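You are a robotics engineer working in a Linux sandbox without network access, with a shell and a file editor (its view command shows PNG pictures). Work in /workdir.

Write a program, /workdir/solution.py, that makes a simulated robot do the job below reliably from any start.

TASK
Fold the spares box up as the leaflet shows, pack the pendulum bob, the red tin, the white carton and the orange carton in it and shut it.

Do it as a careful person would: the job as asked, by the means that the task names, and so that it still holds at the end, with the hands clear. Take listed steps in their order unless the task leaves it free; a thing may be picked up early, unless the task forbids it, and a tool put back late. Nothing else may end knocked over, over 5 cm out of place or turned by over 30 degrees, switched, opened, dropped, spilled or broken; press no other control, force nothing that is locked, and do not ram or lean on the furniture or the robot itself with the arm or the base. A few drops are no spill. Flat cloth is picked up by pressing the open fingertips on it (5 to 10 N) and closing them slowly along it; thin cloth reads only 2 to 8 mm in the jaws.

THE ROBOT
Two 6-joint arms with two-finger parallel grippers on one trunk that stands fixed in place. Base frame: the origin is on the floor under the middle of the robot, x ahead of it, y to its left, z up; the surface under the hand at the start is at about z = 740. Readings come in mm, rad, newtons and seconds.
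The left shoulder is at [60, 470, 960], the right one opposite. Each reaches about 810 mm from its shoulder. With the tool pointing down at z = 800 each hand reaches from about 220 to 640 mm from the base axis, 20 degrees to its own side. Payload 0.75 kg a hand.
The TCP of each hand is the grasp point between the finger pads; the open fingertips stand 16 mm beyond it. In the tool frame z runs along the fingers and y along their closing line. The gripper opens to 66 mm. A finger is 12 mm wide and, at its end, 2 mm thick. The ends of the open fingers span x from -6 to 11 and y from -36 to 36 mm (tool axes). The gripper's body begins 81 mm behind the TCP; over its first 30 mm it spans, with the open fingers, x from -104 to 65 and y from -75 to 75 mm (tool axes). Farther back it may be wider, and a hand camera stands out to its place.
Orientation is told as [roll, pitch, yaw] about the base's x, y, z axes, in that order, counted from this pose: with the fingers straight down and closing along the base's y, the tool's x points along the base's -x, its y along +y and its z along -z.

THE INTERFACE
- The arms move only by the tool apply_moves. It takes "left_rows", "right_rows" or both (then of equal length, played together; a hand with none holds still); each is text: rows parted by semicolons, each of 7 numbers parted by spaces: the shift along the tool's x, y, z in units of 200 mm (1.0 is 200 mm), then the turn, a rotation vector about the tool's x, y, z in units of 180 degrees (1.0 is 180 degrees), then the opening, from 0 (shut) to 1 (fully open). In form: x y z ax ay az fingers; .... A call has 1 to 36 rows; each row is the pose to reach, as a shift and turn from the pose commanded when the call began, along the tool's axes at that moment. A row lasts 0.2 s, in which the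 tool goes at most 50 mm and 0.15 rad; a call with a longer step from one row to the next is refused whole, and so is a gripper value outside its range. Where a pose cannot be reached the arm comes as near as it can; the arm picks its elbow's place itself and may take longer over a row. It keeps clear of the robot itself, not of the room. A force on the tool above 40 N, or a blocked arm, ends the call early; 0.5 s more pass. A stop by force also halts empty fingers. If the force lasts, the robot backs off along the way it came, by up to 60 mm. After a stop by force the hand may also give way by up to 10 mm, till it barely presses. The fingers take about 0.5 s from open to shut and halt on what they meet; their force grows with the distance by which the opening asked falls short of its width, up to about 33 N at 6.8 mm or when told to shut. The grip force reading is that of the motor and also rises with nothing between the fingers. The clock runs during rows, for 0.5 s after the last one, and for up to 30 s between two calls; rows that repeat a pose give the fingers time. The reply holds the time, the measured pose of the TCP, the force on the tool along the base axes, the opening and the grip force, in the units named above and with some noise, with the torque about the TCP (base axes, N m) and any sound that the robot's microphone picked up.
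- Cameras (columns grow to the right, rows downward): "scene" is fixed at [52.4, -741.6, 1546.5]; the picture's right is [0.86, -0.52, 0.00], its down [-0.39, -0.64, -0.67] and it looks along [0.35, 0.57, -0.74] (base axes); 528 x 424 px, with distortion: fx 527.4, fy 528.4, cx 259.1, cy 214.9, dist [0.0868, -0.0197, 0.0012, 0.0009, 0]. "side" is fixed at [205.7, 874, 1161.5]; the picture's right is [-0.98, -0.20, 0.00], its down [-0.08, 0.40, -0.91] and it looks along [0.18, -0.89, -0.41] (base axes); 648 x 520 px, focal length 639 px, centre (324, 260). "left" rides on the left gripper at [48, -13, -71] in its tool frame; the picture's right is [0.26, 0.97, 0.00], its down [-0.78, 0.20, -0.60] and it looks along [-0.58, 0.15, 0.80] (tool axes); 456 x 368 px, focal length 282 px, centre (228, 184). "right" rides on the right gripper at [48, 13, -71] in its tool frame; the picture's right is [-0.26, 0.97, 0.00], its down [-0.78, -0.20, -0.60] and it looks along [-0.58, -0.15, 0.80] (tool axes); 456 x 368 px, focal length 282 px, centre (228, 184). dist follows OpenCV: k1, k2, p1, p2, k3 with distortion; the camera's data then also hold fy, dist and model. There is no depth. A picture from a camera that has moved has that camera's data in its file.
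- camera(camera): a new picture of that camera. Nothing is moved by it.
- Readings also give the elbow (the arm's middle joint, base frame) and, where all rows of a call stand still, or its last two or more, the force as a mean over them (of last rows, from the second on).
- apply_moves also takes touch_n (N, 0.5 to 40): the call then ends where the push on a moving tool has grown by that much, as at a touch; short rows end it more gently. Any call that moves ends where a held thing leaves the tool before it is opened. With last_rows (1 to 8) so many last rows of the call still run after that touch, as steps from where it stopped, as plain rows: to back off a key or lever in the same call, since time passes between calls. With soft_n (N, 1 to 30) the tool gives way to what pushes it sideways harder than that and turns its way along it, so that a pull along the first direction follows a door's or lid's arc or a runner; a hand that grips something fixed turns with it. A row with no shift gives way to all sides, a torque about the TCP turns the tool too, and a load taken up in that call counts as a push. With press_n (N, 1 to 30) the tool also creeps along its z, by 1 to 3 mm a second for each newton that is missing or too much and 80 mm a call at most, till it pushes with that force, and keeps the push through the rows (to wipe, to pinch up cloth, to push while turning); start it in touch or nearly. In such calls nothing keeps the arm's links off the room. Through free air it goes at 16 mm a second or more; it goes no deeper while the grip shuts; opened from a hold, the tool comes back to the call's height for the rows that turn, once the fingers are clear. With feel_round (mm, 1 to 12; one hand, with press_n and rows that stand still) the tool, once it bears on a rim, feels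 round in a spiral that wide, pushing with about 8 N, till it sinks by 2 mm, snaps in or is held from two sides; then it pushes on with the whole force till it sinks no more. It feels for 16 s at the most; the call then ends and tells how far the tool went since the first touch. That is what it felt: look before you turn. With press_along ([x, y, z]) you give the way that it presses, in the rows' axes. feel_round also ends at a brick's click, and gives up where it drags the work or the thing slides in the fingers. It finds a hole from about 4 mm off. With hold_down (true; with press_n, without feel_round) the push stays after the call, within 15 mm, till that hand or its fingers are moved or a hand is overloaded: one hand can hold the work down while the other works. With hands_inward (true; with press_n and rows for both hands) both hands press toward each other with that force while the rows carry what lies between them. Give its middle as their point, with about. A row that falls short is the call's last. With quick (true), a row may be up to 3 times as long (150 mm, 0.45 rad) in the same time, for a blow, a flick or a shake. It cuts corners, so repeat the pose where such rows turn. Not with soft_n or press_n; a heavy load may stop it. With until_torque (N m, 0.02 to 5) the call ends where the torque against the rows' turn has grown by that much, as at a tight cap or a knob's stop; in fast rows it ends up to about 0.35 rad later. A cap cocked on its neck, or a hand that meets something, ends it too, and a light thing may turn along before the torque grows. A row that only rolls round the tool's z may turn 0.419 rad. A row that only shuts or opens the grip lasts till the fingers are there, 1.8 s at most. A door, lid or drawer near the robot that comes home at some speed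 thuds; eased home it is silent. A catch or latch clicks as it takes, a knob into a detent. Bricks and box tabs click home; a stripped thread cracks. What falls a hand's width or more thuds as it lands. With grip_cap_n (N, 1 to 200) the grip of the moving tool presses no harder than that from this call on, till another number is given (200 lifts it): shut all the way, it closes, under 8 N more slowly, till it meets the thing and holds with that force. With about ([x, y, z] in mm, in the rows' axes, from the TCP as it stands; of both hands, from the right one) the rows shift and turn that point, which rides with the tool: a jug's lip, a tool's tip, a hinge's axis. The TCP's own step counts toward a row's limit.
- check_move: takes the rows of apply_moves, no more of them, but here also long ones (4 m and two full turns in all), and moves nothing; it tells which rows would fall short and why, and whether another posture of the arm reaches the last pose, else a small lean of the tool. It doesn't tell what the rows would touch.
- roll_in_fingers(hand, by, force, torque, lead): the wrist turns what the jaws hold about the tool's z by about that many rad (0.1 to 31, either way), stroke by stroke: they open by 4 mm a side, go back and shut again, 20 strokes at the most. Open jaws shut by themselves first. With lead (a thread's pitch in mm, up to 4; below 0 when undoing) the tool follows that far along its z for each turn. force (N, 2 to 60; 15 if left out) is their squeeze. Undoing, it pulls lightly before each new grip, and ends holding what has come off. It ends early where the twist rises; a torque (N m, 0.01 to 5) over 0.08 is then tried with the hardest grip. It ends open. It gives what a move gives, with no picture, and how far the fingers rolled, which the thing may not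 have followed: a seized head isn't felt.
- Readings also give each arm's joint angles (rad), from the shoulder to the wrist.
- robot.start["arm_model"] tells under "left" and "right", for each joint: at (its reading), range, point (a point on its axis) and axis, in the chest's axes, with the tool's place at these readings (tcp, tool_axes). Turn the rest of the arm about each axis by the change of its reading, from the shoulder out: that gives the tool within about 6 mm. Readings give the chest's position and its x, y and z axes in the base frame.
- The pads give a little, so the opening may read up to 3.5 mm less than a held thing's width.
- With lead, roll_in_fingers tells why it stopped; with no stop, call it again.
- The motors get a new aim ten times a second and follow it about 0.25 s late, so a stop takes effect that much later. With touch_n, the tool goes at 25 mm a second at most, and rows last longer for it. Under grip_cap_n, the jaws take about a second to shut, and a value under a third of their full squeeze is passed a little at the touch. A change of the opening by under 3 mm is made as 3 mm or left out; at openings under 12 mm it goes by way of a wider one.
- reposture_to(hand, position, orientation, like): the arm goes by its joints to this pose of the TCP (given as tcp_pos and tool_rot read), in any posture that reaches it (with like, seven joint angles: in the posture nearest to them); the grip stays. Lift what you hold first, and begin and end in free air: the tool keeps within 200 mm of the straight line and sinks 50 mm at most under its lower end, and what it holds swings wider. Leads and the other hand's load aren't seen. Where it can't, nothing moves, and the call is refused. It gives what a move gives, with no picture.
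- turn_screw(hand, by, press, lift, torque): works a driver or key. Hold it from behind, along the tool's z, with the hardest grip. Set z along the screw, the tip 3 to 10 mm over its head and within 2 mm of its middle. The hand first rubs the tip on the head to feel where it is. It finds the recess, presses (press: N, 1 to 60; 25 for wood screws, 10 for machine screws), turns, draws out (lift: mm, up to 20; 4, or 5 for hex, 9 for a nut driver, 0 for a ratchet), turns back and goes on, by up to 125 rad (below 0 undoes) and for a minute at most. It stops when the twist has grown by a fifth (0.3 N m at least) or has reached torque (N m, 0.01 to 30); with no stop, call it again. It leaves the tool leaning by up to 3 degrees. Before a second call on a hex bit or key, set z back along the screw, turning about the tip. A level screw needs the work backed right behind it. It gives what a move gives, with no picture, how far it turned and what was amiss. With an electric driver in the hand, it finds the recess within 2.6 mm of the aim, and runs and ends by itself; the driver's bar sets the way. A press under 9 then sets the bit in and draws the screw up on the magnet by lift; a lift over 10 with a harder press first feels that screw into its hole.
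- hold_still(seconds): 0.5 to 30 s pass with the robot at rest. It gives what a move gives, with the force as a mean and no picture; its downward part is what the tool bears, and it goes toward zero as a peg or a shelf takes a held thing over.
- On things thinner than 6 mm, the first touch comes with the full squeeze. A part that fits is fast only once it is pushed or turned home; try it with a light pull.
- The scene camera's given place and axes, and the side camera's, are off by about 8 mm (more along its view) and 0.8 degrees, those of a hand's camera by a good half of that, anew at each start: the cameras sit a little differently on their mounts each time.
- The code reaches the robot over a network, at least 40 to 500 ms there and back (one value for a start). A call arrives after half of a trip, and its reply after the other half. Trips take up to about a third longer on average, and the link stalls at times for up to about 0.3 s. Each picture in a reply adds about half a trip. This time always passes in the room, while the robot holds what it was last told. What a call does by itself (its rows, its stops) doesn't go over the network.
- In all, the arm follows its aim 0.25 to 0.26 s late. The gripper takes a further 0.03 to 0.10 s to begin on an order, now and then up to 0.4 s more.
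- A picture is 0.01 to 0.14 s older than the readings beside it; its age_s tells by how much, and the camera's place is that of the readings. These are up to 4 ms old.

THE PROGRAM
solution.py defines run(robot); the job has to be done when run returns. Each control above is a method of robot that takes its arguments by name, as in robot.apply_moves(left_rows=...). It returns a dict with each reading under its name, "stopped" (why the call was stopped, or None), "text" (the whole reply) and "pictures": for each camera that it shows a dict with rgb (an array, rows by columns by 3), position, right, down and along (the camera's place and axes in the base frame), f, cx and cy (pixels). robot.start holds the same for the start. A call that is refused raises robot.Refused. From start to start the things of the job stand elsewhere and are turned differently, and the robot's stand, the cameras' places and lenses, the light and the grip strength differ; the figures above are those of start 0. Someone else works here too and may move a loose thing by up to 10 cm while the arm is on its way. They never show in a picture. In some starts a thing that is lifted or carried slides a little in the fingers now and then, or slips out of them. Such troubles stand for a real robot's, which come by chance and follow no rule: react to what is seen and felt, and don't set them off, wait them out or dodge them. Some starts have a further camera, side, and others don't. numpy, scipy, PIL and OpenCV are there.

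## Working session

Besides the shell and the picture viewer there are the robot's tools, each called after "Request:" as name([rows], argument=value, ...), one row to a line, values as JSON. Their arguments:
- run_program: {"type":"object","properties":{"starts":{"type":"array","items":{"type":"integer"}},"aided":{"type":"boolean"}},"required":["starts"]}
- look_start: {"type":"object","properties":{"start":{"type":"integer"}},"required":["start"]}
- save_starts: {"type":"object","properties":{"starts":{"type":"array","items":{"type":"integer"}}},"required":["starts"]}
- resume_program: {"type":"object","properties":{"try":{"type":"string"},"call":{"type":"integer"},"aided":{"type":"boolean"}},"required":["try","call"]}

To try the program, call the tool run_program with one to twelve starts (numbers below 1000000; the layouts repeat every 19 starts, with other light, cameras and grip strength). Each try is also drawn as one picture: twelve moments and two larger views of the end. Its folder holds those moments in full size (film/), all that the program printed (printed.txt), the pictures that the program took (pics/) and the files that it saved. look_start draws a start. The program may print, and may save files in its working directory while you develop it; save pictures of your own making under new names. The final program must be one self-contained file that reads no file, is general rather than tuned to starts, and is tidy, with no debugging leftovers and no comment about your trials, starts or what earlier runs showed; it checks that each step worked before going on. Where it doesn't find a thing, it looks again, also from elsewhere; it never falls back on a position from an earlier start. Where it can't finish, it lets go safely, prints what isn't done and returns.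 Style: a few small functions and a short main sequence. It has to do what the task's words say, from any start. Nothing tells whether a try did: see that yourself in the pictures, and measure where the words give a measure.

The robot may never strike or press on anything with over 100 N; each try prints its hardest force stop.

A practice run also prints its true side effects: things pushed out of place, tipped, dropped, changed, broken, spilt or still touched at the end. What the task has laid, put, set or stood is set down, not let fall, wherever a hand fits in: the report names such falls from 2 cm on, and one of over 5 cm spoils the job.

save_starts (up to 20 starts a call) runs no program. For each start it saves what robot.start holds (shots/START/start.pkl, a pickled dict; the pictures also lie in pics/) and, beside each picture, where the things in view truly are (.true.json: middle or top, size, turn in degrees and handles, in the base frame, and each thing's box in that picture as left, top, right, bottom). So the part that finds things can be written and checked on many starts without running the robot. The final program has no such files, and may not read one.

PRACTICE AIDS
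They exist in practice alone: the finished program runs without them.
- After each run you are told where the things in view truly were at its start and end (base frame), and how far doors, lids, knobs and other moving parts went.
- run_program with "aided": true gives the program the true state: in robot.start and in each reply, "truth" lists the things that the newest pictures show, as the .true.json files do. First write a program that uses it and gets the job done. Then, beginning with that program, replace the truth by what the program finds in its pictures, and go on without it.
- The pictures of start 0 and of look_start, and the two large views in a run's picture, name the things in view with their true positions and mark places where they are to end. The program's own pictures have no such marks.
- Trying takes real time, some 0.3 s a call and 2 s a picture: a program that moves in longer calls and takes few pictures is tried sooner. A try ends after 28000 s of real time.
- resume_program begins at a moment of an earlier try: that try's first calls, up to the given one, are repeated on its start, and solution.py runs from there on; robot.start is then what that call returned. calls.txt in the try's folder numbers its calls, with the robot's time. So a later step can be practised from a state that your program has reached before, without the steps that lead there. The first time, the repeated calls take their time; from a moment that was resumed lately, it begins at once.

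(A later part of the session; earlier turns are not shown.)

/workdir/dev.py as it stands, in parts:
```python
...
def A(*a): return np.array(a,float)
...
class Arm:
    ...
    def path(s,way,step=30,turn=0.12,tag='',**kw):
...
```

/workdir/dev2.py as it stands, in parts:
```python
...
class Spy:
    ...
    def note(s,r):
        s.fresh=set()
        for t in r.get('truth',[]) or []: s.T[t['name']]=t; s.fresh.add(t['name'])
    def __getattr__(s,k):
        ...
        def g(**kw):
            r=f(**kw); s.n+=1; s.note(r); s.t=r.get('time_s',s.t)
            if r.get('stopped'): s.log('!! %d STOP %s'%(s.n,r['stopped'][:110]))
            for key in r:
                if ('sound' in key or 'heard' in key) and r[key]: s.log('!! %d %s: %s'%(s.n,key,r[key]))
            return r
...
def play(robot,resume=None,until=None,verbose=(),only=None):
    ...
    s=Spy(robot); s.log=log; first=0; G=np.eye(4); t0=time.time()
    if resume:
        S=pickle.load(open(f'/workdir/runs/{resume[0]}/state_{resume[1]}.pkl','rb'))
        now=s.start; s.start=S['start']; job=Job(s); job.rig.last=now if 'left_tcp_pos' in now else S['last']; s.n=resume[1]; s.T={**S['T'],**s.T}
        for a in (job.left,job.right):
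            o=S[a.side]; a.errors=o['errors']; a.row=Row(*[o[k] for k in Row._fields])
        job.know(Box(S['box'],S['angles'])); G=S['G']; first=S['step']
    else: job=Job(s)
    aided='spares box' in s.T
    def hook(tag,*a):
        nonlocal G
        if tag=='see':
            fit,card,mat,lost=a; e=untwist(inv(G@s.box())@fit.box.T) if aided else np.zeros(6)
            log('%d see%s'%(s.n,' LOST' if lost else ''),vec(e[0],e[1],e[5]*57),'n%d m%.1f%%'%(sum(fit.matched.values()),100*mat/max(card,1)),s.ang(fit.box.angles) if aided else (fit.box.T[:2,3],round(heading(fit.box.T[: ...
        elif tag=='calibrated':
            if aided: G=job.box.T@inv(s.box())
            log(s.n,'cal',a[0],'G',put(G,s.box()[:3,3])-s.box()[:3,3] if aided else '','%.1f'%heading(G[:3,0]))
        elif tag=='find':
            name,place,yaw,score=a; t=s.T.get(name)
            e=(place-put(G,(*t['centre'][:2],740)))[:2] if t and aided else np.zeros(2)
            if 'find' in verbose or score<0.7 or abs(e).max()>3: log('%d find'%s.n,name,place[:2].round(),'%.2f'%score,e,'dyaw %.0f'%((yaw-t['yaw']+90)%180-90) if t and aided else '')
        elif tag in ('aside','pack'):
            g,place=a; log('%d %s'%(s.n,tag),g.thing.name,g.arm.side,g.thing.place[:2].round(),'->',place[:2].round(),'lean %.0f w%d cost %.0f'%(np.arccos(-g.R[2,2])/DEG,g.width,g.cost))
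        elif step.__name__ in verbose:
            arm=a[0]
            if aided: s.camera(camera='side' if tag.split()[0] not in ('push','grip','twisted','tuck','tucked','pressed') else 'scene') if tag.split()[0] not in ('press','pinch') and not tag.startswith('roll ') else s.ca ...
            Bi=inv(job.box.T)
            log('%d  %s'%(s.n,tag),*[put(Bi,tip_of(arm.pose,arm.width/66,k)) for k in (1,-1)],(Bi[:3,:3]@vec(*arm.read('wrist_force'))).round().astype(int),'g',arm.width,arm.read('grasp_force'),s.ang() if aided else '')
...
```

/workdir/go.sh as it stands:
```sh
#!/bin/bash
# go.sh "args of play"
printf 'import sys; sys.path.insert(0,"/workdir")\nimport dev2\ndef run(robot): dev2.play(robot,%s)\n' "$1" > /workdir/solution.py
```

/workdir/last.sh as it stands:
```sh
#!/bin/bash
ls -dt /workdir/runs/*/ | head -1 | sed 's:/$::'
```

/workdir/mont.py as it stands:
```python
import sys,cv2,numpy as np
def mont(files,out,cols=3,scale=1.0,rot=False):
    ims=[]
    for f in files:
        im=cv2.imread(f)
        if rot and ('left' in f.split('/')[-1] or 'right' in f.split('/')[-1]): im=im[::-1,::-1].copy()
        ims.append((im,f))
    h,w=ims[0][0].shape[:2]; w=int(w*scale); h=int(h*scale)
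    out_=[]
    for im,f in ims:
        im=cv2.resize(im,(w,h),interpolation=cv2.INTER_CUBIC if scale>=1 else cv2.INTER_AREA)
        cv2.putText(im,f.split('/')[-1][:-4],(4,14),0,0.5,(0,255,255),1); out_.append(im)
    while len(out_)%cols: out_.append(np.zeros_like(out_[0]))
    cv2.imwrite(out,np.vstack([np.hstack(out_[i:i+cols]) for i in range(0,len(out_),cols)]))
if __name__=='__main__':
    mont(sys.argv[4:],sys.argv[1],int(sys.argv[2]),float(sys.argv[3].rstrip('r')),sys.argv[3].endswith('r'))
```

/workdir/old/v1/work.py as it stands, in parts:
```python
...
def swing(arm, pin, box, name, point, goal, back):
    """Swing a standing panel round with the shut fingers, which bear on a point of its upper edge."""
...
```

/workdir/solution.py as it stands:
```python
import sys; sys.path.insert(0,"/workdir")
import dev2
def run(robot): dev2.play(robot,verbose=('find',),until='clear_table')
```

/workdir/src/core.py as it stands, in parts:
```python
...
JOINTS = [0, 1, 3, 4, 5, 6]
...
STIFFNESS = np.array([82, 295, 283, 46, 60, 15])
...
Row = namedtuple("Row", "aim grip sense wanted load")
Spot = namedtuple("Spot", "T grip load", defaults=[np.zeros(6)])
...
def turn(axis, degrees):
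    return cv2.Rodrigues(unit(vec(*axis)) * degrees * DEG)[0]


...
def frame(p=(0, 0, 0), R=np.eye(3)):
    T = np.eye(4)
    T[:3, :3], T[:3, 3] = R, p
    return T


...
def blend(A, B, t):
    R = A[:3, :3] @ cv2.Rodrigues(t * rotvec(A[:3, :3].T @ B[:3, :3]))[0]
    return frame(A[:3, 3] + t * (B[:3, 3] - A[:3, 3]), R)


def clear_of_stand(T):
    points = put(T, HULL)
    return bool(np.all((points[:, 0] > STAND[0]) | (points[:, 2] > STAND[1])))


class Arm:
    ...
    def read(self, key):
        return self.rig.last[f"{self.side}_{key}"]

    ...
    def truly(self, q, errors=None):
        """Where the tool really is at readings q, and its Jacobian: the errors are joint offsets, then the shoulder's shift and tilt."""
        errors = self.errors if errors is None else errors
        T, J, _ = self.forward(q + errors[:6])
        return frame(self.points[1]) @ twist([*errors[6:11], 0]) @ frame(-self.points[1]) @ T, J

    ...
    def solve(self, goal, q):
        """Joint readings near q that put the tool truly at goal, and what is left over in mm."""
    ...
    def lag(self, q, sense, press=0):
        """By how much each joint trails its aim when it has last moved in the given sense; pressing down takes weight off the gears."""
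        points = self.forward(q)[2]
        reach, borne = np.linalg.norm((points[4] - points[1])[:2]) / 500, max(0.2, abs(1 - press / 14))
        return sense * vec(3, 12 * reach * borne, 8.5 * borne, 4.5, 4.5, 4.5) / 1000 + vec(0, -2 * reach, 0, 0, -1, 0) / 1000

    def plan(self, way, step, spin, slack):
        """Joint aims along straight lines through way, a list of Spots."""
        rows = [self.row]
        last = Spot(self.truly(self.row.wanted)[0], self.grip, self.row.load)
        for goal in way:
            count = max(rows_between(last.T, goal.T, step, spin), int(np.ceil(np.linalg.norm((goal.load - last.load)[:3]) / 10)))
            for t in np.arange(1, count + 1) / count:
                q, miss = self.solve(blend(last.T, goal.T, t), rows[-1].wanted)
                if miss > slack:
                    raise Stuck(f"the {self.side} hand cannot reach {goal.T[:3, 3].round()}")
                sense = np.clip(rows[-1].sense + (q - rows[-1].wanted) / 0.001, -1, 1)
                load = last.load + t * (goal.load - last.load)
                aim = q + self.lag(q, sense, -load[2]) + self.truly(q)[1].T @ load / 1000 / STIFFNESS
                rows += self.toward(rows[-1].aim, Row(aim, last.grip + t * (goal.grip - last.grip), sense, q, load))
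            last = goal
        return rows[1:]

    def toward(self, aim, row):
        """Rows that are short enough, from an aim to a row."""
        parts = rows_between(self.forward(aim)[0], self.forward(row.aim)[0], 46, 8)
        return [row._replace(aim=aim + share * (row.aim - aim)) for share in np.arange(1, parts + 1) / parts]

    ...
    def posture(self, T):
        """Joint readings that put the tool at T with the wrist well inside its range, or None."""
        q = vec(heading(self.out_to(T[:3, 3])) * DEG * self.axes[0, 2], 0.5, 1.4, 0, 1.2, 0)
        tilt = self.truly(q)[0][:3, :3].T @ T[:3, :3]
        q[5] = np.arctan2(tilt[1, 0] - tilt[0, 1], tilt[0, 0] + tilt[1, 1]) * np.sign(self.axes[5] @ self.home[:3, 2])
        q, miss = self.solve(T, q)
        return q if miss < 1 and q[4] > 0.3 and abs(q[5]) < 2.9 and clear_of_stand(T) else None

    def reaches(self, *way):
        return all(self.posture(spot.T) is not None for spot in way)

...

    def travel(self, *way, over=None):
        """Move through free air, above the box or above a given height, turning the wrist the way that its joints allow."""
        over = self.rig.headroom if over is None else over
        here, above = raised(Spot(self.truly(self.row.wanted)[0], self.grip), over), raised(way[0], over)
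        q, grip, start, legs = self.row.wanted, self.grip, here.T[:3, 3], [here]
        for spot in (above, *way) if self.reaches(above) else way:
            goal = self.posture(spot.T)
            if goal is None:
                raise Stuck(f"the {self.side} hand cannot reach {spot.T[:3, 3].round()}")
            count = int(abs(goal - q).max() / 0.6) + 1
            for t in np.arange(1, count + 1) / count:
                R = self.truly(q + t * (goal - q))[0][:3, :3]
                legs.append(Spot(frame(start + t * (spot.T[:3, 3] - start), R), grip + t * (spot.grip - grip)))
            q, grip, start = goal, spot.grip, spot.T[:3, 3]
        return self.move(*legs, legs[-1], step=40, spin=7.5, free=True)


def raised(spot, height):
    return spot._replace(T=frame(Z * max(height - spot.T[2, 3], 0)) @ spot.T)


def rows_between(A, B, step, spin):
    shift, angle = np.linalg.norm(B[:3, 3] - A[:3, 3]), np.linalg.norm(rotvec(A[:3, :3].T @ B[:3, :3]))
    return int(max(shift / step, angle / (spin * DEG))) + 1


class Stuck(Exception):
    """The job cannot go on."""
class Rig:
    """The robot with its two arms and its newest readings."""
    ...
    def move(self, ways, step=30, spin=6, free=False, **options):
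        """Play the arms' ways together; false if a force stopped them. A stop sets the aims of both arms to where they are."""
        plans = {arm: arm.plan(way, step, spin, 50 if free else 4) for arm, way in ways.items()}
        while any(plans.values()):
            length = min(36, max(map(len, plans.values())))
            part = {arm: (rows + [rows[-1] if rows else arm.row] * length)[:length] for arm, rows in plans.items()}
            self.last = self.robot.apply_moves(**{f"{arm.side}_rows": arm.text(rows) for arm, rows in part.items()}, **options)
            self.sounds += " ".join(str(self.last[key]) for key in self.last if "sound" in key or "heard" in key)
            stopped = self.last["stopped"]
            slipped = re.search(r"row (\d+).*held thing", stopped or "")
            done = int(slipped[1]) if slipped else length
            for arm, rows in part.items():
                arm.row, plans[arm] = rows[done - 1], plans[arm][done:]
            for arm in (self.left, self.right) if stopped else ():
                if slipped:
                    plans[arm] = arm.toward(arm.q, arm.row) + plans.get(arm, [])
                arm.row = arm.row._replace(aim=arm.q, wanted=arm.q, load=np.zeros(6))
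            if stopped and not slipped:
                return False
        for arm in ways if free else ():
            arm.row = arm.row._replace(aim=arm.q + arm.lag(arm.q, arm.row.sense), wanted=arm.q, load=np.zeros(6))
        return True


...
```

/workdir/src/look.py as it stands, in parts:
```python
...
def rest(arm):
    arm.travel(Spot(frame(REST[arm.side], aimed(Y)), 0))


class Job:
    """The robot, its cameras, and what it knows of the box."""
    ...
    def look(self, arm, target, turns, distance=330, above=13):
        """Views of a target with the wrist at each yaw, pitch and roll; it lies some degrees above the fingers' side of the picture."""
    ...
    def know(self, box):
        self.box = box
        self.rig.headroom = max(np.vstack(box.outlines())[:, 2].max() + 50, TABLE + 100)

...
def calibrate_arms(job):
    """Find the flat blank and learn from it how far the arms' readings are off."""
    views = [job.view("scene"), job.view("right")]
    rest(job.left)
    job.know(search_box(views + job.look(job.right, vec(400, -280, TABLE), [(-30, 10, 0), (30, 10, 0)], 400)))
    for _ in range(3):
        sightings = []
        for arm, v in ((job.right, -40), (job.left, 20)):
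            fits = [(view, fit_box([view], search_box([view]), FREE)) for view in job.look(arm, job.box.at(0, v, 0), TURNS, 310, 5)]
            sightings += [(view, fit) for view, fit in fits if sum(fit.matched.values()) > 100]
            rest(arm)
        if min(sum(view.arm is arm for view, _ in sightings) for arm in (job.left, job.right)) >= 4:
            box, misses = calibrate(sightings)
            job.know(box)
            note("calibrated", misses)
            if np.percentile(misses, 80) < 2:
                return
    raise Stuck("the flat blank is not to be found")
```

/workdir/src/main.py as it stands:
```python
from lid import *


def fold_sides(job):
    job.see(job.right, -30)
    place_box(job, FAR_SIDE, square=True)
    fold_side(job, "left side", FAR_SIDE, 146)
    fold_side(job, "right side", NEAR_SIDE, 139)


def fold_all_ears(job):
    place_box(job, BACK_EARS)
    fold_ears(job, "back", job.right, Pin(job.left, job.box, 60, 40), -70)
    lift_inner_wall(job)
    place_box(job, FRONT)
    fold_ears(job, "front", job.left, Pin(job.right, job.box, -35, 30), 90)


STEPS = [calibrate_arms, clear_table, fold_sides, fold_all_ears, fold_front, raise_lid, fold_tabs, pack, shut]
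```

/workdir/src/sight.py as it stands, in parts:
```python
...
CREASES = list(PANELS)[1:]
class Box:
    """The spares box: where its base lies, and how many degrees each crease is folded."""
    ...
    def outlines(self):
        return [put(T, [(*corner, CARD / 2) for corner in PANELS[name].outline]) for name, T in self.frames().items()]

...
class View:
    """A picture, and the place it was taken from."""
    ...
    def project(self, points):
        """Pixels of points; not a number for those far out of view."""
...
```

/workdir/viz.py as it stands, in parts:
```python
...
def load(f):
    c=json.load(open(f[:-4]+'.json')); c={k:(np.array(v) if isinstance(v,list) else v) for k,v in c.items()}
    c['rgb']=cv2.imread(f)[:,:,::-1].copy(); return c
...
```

```bash
cd /workdir && ls runs/081_start3/ runs/081_start3/pics | head -60; tail -8 runs/081_start3/calls.txt | cut -c1-700; python3 -c "
import pickle
s=pickle.load(open('shots/3/start.pkl','rb'))
print(s.keys()); print(s['arm_model']['left']['range'])"
```

```text
runs/081_start3/:
calls.txt
film
film.png
log.txt
pics
printed.txt
solution.py

runs/081_start3/pics:
000_left.json
000_left.png
000_right.json
000_right.png
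000_scene.json
000_scene.png
000_side.json
000_side.png
001_scene.json
001_scene.png
002_right.json
002_right.png
005_right.json
005_right.png
008_right.json
008_right.png
010_right.json
010_right.png
013_right.json
013_right.png
015_right.json
015_right.png
018_right.json
018_right.png
020_right.json
020_right.png
023_right.json
023_right.png
025_right.json
025_right.png
028_right.json
028_right.png
032_left.json
032_left.png
035_left.json
035_left.png
037_left.json
037_left.png
040_left.json
040_left.png
25 49.7 s apply_moves
26 49.8 s camera
27 53.0 s apply_moves
28 53.0 s camera
29 56.2 s apply_moves
30 56.3 s camera
31 59.4 s apply_moves
32 59.5 s camera
dict_keys(['stopped', 'text', 'time_s', 'left_tcp_pos', 'left_tool_rot', 'left_wrist_force', 'left_ft_torque', 'left_grip_width', 'left_grasp_force', 'left_joint angles', 'left_elbow', 'right_tcp_pos', 'right_tool_rot', 'right_wrist_force', 'right_ft_torque', 'right_grip_width', 'right_grasp_force', 'right_joint angles', 'right_elbow', 'chest position', 'chest axes', 'pictures', 'arm_model'])
[[-3.05433, 3.05433], [-1.81514, 1.22173], [0.0, 0.0], [0.03491, 3.10669], [-3.05433, 3.05433], [-1.8326, 2.19911], [-3.05433, 3.05433]]
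```

```bash
cd /workdir && cat off.py; cat runs/081_start3/printed.txt | head; ls runs/081_start3/pics | tail -3; cat $(ls runs/081_start3/pics/*left.json | tail -1)
```

```text
# offline helpers: a fake robot for kinematics
import pickle
from core import *
np.set_printoptions(precision=2,suppress=True,linewidth=200)
class Fake:
    def __init__(s,n): s.start=pickle.load(open(f'/workdir/shots/{n}/start.pkl','rb'))
def rig(n=14): return Rig(Fake(n))
def lean(direction,deg): return -Z*np.cos(deg*DEG)+unit(direction)*np.sin(deg*DEG)
037_left.png
040_left.json
040_left.png
{"position": [421.2, 82.5, 935.2], "right": [0.7504, 0.3866, -0.5361], "down": [0.6607, -0.4616, 0.5919], "along": [-0.0187, -0.7984, -0.6018], "f": 282.0, "cx": 228.0, "cy": 184.0, "age_s": 0.04}
```

```bash
cd /workdir && cat > off.py <<'EOF'
# offline helpers: a fake robot that follows the plans exactly
import sys, pickle, json, glob, copy
sys.path.insert(0,'/workdir/src')
from main import *
import core
np.set_printoptions(precision=2,suppress=True,linewidth=200)
class Fake:
    Refused=RuntimeError
    def __init__(s,n): s.start=pickle.load(open(f'/workdir/shots/{n}/start.pkl','rb')); s.rows=0; s.calls=0; s.trace=[]
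    def hold_still(s,seconds): pass
def fake_move(self, ways, step=30, spin=6, free=False, **o):
    self.last=dict(self.last)
    for arm,way in ways.items():
        rows=arm.plan(way,step,spin,50 if free else 4)
        self.robot.rows+=len(rows); self.robot.calls+=1
        self.robot.trace.append((arm.side,[r.wanted for r in rows]))
        arm.row=rows[-1]
        q=np.zeros(7); q[JOINTS]=arm.row.wanted
        self.last[arm.side+'_joint angles']=q
    return True
core.Rig.move=fake_move
def truth(n):
    T={}
    for f in glob.glob(f'/workdir/shots/{n}/pics/*.true.json')+glob.glob(f'/workdir/shots/{n}/*.true.json'):
        j=json.load(open(f))
        for t in (j if isinstance(j,list) else j['things']): T[t['name']]=t
    return T
def job(n):
    j=Job(Fake(n)); j.view=lambda name: None
    b=truth(n)['spares box']; j.know(Box(frame([*b['centre'][:2],740],turn(Z,b['yaw']+180))))
    return j
EOF
cat > t1.py <<'EOF'
from off import *
for n in range(19):
    j=job(n); out=[]
    for arm,v in ((j.right,-40),(j.left,20)):
        c=0
        for t in TURNS:
            try: c+=len(j.look(arm,j.box.at(0,v,0),[t],310,5))
            except Stuck as e: out.append((t,str(e),arm.q))
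        out.append(c)
        rest(arm)
    print(n,j.box.T[:2,3],out)
EOF
python3 t1.py
```

```text
0 [ 402. -218.] [8, ((10, -15, 30), 'the left hand cannot reach [290. -88. 883.]', array([ 0.73,  0.95,  0.7 ,  0.57,  1.58, -0.64])), 7]
1 [ 284. -177.] [8, 8]
2 [ 366. -196.] [8, ((10, -15, 30), 'the left hand cannot reach [290. -71. 883.]', array([ 0.77,  1.1 ,  0.44,  0.58,  1.66, -0.56])), 7]
3 [ 390. -164.] [8, 8]
4 [ 392. -188.] [8, 8]
5 [ 405. -245.] [8, 8]
6 [ 322. -224.] [8, ((10, -15, 30), 'the left hand cannot reach [290. -79. 883.]', array([ 0.85,  1.12,  0.39,  0.58,  1.68, -0.55])), 7]
7 [ 303. -229.] [8, ((10, -15, 30), 'the left hand cannot reach [290. -81. 883.]', array([ 0.87,  1.15,  0.33,  0.58,  1.7 , -0.53])), 7]
8 [ 399. -339.] [8, 7]
9 [ 470. -302.] [8, 7]Traceback (most recent call last):
  File "/workdir/t1.py", line 10, in <module>
    rest(arm)
    ~~~~^^^^^
  File "/workdir/src/look.py", line 9, in rest
    arm.travel(Spot(frame(REST[arm.side], aimed(Y)), 0))
    ~~~~~~~~~~^^^^^^^^^^^^^^^^^^^^^^^^^^^^^^^^^^^^^^^^^^
  File "/workdir/src/core.py", line 232, in travel
    return self.move(*legs, legs[-1], step=40, spin=7.5, free=True)
           ~~~~~~~~~^^^^^^^^^^^^^^^^^^^^^^^^^^^^^^^^^^^^^^^^^^^^^^^
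  File "/workdir/src/core.py", line 200, in move
    return self.rig.move({self: way}, **options)
           ~~~~~~~~~~~~~^^^^^^^^^^^^^^^^^^^^^^^^
  File "/workdir/off.py", line 14, in fake_move
    rows=arm.plan(way,step,spin,50 if free else 4)
  File "/workdir/src/core.py", line 179, in plan
    raise Stuck(f"the {self.side} hand cannot reach {goal.T[:3, 3].round()}")
core.Stuck: the left hand cannot reach [348. 122. 929.]
```

```bash
cd /workdir && python3 - <<'EOF'
s=open('src/core.py').read()
a=s.index("    def plan(self"); b=s.index("    def toward(self")
s=s[:a]+'''    def plan(self, way, step, spin, slack):
        """Rows along straight lines through way, a list of Spots."""
        rows = [self.row]
        last = Spot(self.truly(self.row.wanted)[0], self.grip, self.row.load)
        for goal in way:
            count = max(rows_between(last.T, goal.T, step, spin), int(np.ceil(np.linalg.norm((goal.load - last.load)[:3]) / 10)))
            for t in np.arange(1, count + 1) / count:
                q, miss = self.solve(blend(last.T, goal.T, t), rows[-1].wanted)
                if miss > slack:
                    raise Stuck(f"the {self.side} hand cannot reach {goal.T[:3, 3].round()}")
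                rows += self.onward(rows[-1], q, last.grip + t * (goal.grip - last.grip), last.load + t * (goal.load - last.load))
            last = goal
        return rows[1:]

    def onward(self, row, q, grip, load=np.zeros(6)):
        """The rows after a row that bring the joints to q while the tool pushes with a load."""
        sense = np.clip(row.sense + (q - row.wanted) / 0.001, -1, 1)
        aim = q + self.lag(q, sense, -load[2]) + self.truly(q)[1].T @ load / 1000 / STIFFNESS
        return self.toward(row.aim, Row(aim, grip, sense, q, load))

'''+s[b:]
a=s.index("    def travel(self"); b=s.index("def raised(")
s=s[:a]+'''    def swing(self, row, goal, grip):
        """The rows after a row that turn the joints evenly to goal, but do not let the tool sag."""
        rows, (A, B) = [row], (self.truly(q)[0] for q in (row.wanted, goal))
        count = max(rows_between(A, B, 36, 7), int(abs(goal - row.wanted).max() / 0.13))
        for t in np.arange(1, count + 1) / count:
            q = row.wanted + t * (goal - row.wanted)
            q = self.solve(raised(Spot(self.truly(q)[0], 0), A[2, 3] + t * (B[2, 3] - A[2, 3])).T, q)[0]
            rows += self.onward(rows[-1], q, row.grip + t * (grip - row.grip))
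        return rows[1:]

    def travel(self, *way, over=None):
        """Move through free air, above the box or above a given height."""
        over = self.rig.headroom if over is None else over
        if not self.reaches(*way):
            raise Stuck(f"the {self.side} hand cannot reach {way[-1].T[:3, 3].round()}")
        rows = self.plan([raised(Spot(self.truly(self.row.wanted)[0], self.grip), over)], 36, 7, np.inf)
        for spot in filter(self.reaches, (raised(way[0], over), *way)):
            rows += self.swing(rows[-1], self.posture(spot.T), spot.grip)
        return self.rig.play({self: rows}, free=True)


'''+s[b:]
s=s.replace('''        """Play the arms' ways together; false if a force stopped them. A stop sets the aims of both arms to where they are."""
        plans = {arm: arm.plan(way, step, spin, 50 if free else 4) for arm, way in ways.items()}
        while''','''        """Take the arms along their ways together; in free air a way may fall short."""
        return self.play({arm: arm.plan(way, step, spin, np.inf if free else 4) for arm, way in ways.items()}, free, **options)

    def play(self, plans, free, **options):
        """Play the arms' rows; false if a force stopped them. A stop sets the aims of both arms to where they are."""
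        moved = list(plans)
        while''').replace("for arm in ways if free else ():","for arm in moved if free else ():")
open('src/core.py','w').write(s)
s=open('off.py').read()
a=s.index("def fake_move"); b=s.index("def truth")
s=s[:a]+'''def fake_play(self, plans, free, **o):
    self.last=dict(self.last)
    for arm,rows in plans.items():
        self.robot.rows+=len(rows); self.robot.calls+=1
        self.robot.trace.append((arm,[r.wanted for r in rows]))
        arm.row=rows[-1]
        q=np.zeros(7); q[JOINTS]=arm.row.wanted
        self.last[arm.side+'_joint angles']=q
    return True
core.Rig.play=fake_play
'''+s[b:]
open('off.py','w').write(s)
EOF
cat >> t1.py <<'EOF'
    P=np.array([a.truly(q)[0][:3,3] for a,qs in j.rig.robot.trace for q in qs]); bad=sum(not clear_of_stand(a.truly(q)[0]) for a,qs in j.rig.robot.trace for q in qs)
    print('    ',j.rig.robot.rows,P.min(0),P.max(0),bad)
EOF
time python3 t1.py; grep -rhoi '[a-z_]*sound[a-z_]*[^,]\{0,40\}' runs/06*/log.txt runs/06*/printed.txt | sort | uniq -c | head; grep -n -i 'sound\|heard\|click' old/v1/*.py dev.py | head
```

```text
0 [ 402. -218.] [8, 8]
     237 [ 279.99 -570.    870.01] [461.05 400.   996.71] 0
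1 [ 284. -177.] [8, 8]
     236 [ 267.4 -570.   870. ] [ 397.95  400.   1066.13] 0
2 [ 366. -196.] [8, 8]
     233 [ 279.99 -570.    870.  ] [ 411.81  400.   1043.37] 0
3 [ 390. -164.] [8, 8]
     238 [ 279.99 -570.    870.01] [445.9  400.   998.92] 0
4 [ 392. -188.] [8, 8]
     236 [ 279.99 -570.    870.01] [ 443.87  400.   1050.44] 0
5 [ 405. -245.] [8, 8]
     229 [ 279.97 -570.    870.02] [ 443.18  400.   1045.08] 0
6 [ 322. -224.] [8, 8]
     232 [ 270.38 -570.    870.  ] [ 383.64  400.   1035.6 ] 0
7 [ 303. -229.] [8, 8]
     232 [ 269.49 -570.    870.  ] [ 384.62  400.   1044.81] 0
8 [ 399. -339.] [8, 7]
     224 [ 280. -570.  870.] [ 452.84  400.   1038.65] 0
9 [ 470. -302.] [8, 7]
     224 [ 300.   -570.    870.01] [ 475.17  400.   1002.51] 0
10 [ 401. -394.] [8, 7]
     223 [ 277.95 -570.    870.  ] [ 422.52  400.   1014.72] 0
11 [ 325. -242.] [8, 8]
     230 [ 271.33 -570.    870.  ] [ 387.39  400.   1075.71] 0
12 [ 488. -257.] [8, 7]
     224 [ 300. -570.  870.] [ 470.1   400.   1021.44] 0
13 [ 408. -295.] [8, 8]
     231 [ 280. -570.  870.] [ 442.46  400.   1031.37] 0
14 [ 365. -130.] [8, 8]
     243 [ 279.99 -570.    870.  ] [ 442.48  400.   1068.08] 0
15 [ 400. -251.] [8, 8]
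     229 [ 269.18 -570.    870.03] [ 431.98  400.   1057.8 ] 0
16 [ 394. -163.] [8, 8]
     242 [ 280. -570.  870.] [ 467.94  400.   1050.39] 0
17 [ 430. -334.] [8, 7]
     223 [ 280. -570.  870.] [ 445.7   400.   1047.37] 0
18 [ 360. -235.] [8, 8]
     231 [ 276.3 -570.   870. ] [ 400.98  400.   1072.11] 0
old/v1/aid.py:64:        extra=' '.join(str(r[k]) for k in r if 'sound' in k or 'heard' in k)
old/v1/aid.py:82:            s.camera(camera=d.cam); r=d.rig.last; a=d.arm or d.L; print(s.n,SHORT.get(f,f),tag,*[put(inv(d.box.T),tip_of(a.pose,a.read('grip_width')/66,k)) for k in (1,-1)],*[(d.box.T[:3,:3].T@vec(*a.read('wrist_force'))).round().astype(int) for a in (d.L,d.R)],'g',a.read('grip_width'),a.read('grasp_force'),s.ang(),(r['stopped'] or '')[:60],*[r[k] for k in r if 'sound' in k or 'heard' in k]); return
dev.py:98:            print('%3d %s %-8s'%(s.w.n,s.side[0],tag),s.mp,'err',s.mp-want,(rv(s.mR@c[-1][1].T)/D),'F',s.F,'g',r[s.side+'_grip_width'],r[s.side+'_grasp_force'],r['stopped'] or '',r.get('sound',''),s.w.ang())
real	0m23.924s
user	0m23.666s
sys	0m0.207s
```

```bash
cd /workdir && grep -rih 'click' runs/06[4-6]*/*.txt | cut -c1-300 | head -5; ./go.sh "until='clear_table',verbose=()"
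```

```text
414 open 15 [ -0.6 101.1  19.7] [-0.6 60.9 19.3] [-10  18   3] [-1  0 16] g 38.6 0.0 box 390 -105 2 | F=89.5 T=80.6 I=98.5 RS=88.7 LS=88.7 RF=89.6 LF=89.6  click, click
```

Request:
run_program(starts=[3], aided=true)

```text
start 3: the program ran to its end; ended at 219 s after 109 calls; force stops 0; side effects: none; picture: runs/082_start3/film.png
truly, at the start (base frame, mm): spares box middle [390.0, -164.0, 741.0], turned 164.0 degrees; pendulum bob middle [472.0, 149.0, 749.0], turned -8.0 degrees; spares box inside top [390.0, -165.0, 743.0], turned 164.0 degrees; red tin middle [422.0, 54.0, 749.0], turned -123.0 degrees; white carton middle [388.0, 319.0, 749.0], turned -88.0 degrees; orange carton middle [637.0, 106.0, 750.0], turned -164.0 degrees; spares box right side middle [283.0, -133.0, 741.0], turned to 0.0 degrees (shut 90.0, open 0.0); spares box right front ear middle [314.0, -25.0, 741.0], turned to -0.0 degrees (shut 90.0, open 0.0); pendulum spider middle [452.0, 330.0, 765.0], turned -92.0 degrees; spares box front wall middle [421.0, -57.0, 741.0], turned to -0.0 degrees (shut 90.0, open 0.0); spares box wall top middle [428.0, -30.0, 741.0], turned to -0.0 degrees (shut 90.0, open 0.0); spares box right back ear middle [253.0, -240.0, 741.0], turned to 0.0 degrees (shut 90.0, open 0.0); spares box back wall middle [360.0, -271.0, 741.0], turned to -0.0 degrees (shut 90.0, open 0.0); spares box inner wall middle [436.0, -3.0, 741.0], turned to 0.0 degrees (shut 90.0, open 0.0); spares box left side middle [497.0, -194.0, 741.0], turned to 0.0 degrees (shut 90.0, open 0.0); spares box left front ear middle [528.0, -86.0, 741.0], turned to -0.0 degrees (shut 90.0, open 0.0)
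truly, at the end (base frame, mm): spares box middle [390.0, -164.0, 741.0], turned 164.0 degrees; pendulum bob middle [472.0, 149.0, 749.0], turned -8.0 degrees; spares box inside top [390.0, -165.0, 743.0], turned 164.0 degrees; red tin middle [422.0, 54.0, 749.0], turned -123.0 degrees; white carton middle [388.0, 319.0, 749.0], turned -88.0 degrees; orange carton middle [637.0, 106.0, 750.0], turned -164.0 degrees; yellow carton middle [310.0, -635.0, 750.0], turned -10.0 degrees; pendulum spider middle [452.0, 330.0, 765.0], turned -92.0 degrees; spares box lid flap middle [303.0, -470.0, 741.0], turned to 0.0 degrees (shut 90.0, open 0.0); green carton middle [450.0, -640.0, 749.0], turned 7.0 degrees; spares box lid middle [331.0, -373.0, 741.0], turned to 0.0 degrees (shut 90.0, open 0.0); spares box left lid wing middle [427.0, -403.0, 741.0], turned to 0.0 degrees (shut 90.0, open 0.0); spares box right lid wing middle [233.0, -348.0, 741.0], turned to 0.0 degrees (shut 90.0, open 0.0); hour two tile middle [510.0, 570.0, 745.0], turned -95.0 degrees; gilt bezel ring middle [620.0, 395.0, 748.0], turned -90.0 degrees; spares box back wall middle [360.0, -271.0, 741.0], turned to -0.0 degrees (shut 90.0, open 0.0)
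truly, parts that move: spares box right side turns from 90 (shut) to 0 (open) degrees: 0 at the start, 0 to 0 on the way, 0 at the end; spares box right front ear turns from 90 (shut) to 0 (open) degrees: -0 at the start, -0 to -0 on the way, -0 at the end; spares box front wall turns from 90 (shut) to 0 (open) degrees: -0 at the start, -0 to -0 on the way, -0 at the end; spares box wall top turns from 90 (shut) to 0 (open) degrees: -0 at the start, -0 to -0 on the way, -0 at the end; spares box right back ear turns from 90 (shut) to 0 (open) degrees: 0 at the start, 0 to 0 on the way, 0 at the end; spares box back wall turns from 90 (shut) to 0 (open) degrees: -0 at the start, -0 to -0 on the way, -0 at the end; spares box inner wall turns from 90 (shut) to 0 (open) degrees: 0 at the start, 0 to 0 on the way, 0 at the end; spares box left side turns from 90 (shut) to 0 (open) degrees: 0 at the start, 0 to 0 on the way, 0 at the end
```

```bash
cd /workdir && cat $(./last.sh)/log.txt
```

```text
STUCK in calibrate_arms 109 the flat blank is not to be found
```

```bash
cd /workdir && df -h . | tail -1; du -sh runs; python3 - <<'EOF'
s=open('dev2.py').read()
s=s.replace("""    aided='spares box' in s.T
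""","""    aided='spares box' in s.T
    os.makedirs('views',exist_ok=True); plain=job.view
    def view(name):
        v=plain(name); a=v.arm
        pickle.dump(dict(picture={**v.picture,'rgb':cv2.imencode('.png',v.picture['rgb'])[1]},name=name,q=v.q,width=a and a.width,errors=a and a.errors,gains=job.gains[name],T=dict(s.T),fresh=s.fresh,G=G,box=job.box and (job.box.T,job.box.angles)),open('views/%04d.pkl'%s.n,'wb'))
        return v
    job.view=view; pickle.dump({k:v for k,v in s.start.items()},open('start.pkl','wb'))
""")
s=s.replace("""            for key in r:
                if ('sound' in key or 'heard' in key) and r[key]: s.log('!! %d %s: %s'%(s.n,key,r[key]))""","""            for key in r:
                if ('sound' in key or 'heard' in key) and r[key]: s.log('!! %d %s: %r'%(s.n,key,r[key]))""")
open('dev2.py','w').write(s)
open('offv.py','w').write('''# offline: rebuild the views of a run
import sys,pickle,glob,os
sys.path.insert(0,'/workdir/src')
from main import *
np.set_printoptions(precision=1,suppress=True,linewidth=200)
class Fake:
    def __init__(s,st): s.start=st
class Run:
    def __init__(s,run=None):
        s.dir=sorted(glob.glob('/workdir/runs/%s*'%(run or '')))[-1]
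        s.job=Job(Fake(pickle.load(open(s.dir+'/start.pkl','rb'))))
        s.ns=sorted(int(f[:4]) for f in os.listdir(s.dir+'/views'))
    def view(s,n):
        d=pickle.load(open(s.dir+'/views/%04d.pkl'%n,'rb')); p={**d['picture'],'rgb':cv2.imdecode(d['picture']['rgb'],1)}
        a=getattr(s.job.rig,d['name'],None)
        if a:
            q=np.zeros(7); q[JOINTS]=d['q']; s.job.rig.last={**s.job.rig.last,a.side+'_joint angles':q,a.side+'_grip_width':d['width']}; a.errors=d['errors']
        v=View(p,d['gains'],a); v.d=d; v.n=n
        v.box=d['box'] and Box(*d['box'])
        if 'spares box' in d['T']:
            b=d['T']['spares box']; v.true=Box(d['G']@frame([*b['centre'][:2],740],turn(Z,b['yaw']+180)),{k:d['T']['spares box '+k]['now'] for k in CREASES if 'spares box '+k in d['T']})
        return v
    def between(s,a,b): return [s.view(n) for n in s.ns if a<=n<=b]
def draw(v,*boxes):
    im=np.ascontiguousarray(v.picture['rgb'][...,::-1])
    for box,c in zip(boxes,[(0,255,0),(0,0,255),(255,255,0)]):
        for o in box.outlines():
            p=v.project(o)
            if np.isfinite(p).all(): cv2.polylines(im,[np.int32(np.clip(p-0.5,-3000,3000)*8)],True,c,1,cv2.LINE_AA,3)
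    im=cv2.resize(im,(456,368))
    if v.arm: im=np.ascontiguousarray(im[::-1,::-1])
    cv2.putText(im,str(v.n),(4,16),0,0.55,(0,255,255),2); return im
def sheet(ims,cols=3,scale=1,out='/workdir/v/a.png'):
    ims=list(ims); ims+=[ims[0]*0]*(-len(ims)%cols)
    cv2.imwrite(out,cv2.resize(np.vstack([np.hstack(ims[i:i+cols]) for i in range(0,len(ims),cols)]),None,fx=scale,fy=scale,interpolation=cv2.INTER_AREA))
''')
s=open('src/look.py').read()
s=s.replace('''            sightings += [(view''','''            note("sighted", fits)
            sightings += [(view''')
open('src/look.py','w').write(s)
s=open('dev2.py').read()
s=s.replace("""        elif tag=='calibrated':""","""        elif tag=='sighted': log(s.n,'matched',[sum(f.matched.values()) for v,f in a[0]])
        elif tag=='calibrated':""")
open('dev2.py','w').write(s)
EOF
cat t_cal.py | head -40; ls runs/082_start3/pics | wc -l; python3 mont.py v/a.png 4 0.6r $(ls runs/082_start3/pics/*t.png | sed -n '4,23p')
```

```text
/dev/vda        252G  2.8G   79G   4% /
1.2G	runs
from aid import *
from off import Fake
D=pickle.load(open('runs/025_start14/cal.pkl','rb')); rig=Rig(Fake(14)); R=rig.right
old=np.r_[vec(-.55,.29,-.03,1.95,3.87,-2.48)*DEG,12.9,-4,1.7,.4*DEG,-.05*DEG,np.zeros(6)]
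B0=pickle.load(open('runs/021_start14/fit.pkl','rb'))[0]['B']
print(B0)
R.errors=D['errors']['right']; B=D['box']
for p,cl,t in (((100,0,0),-X,0),((-100,0,0),-X,0),((100,-230,0),-X,0),((0,-310,0),Y,0),((0,160,0),Y,0),((80,0,0),-X,35)):
    sp=hand(put(B,p),aimed(B[:3,:3]@cl,lean(B[:3,0],t)),1); q,m=R.solve(sp.T,R.q)
    a=inv(B)@R.truly(q)[0]; b=inv(B0)@R.truly(q,old)[0]
    print(p,put(a,TIP)-put(b,TIP),rotvec(a[:3,:3]@b[:3,:3].T)/DEG)
112
```

View /workdir/v/a.png

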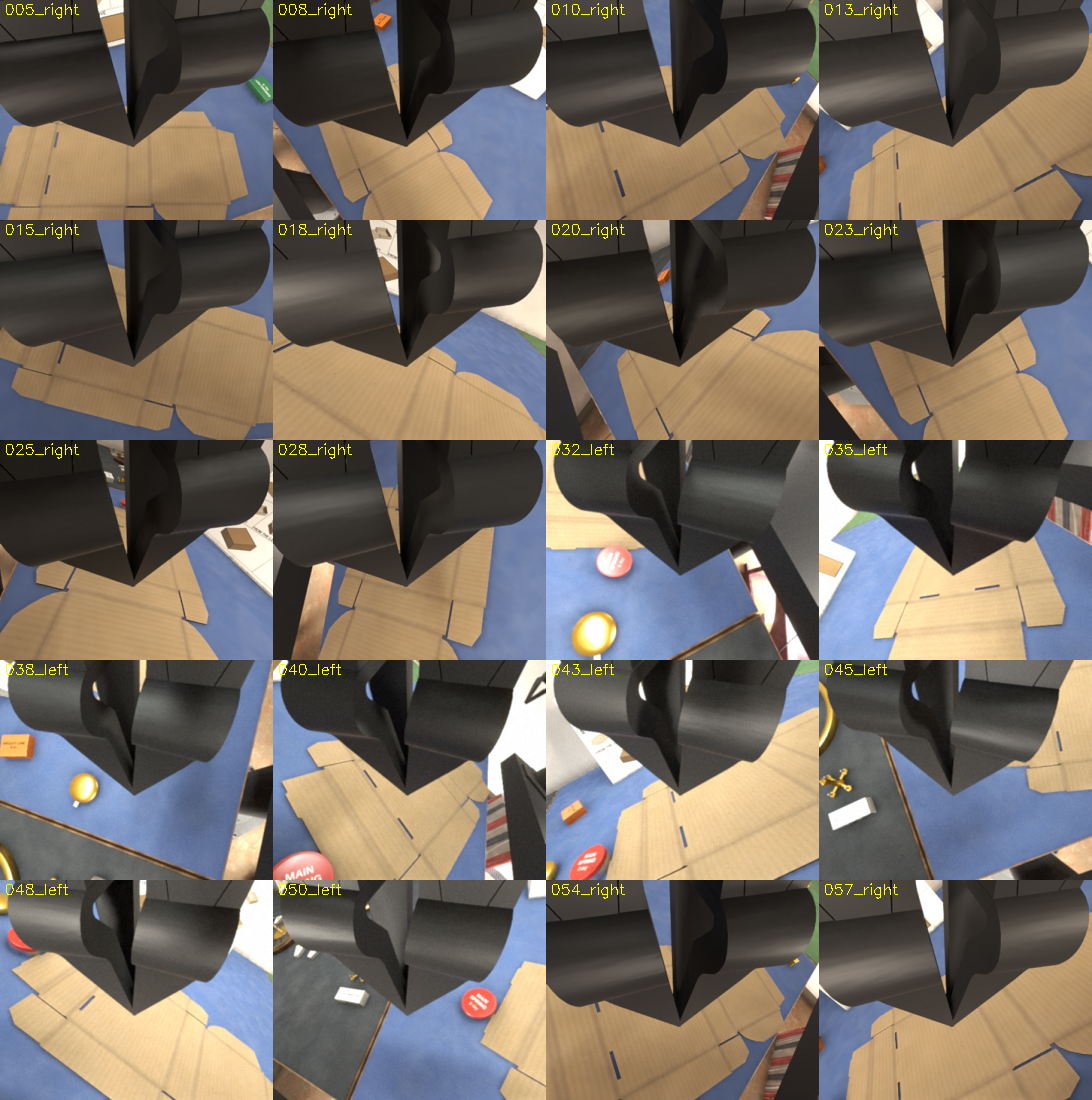

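```bash
cd /workdir && python3 mont.py v/a.png 4 0.6r $(ls runs/025_start14/pics/*t.png | sed -n '1,12p')
```

```text
(no output)
```

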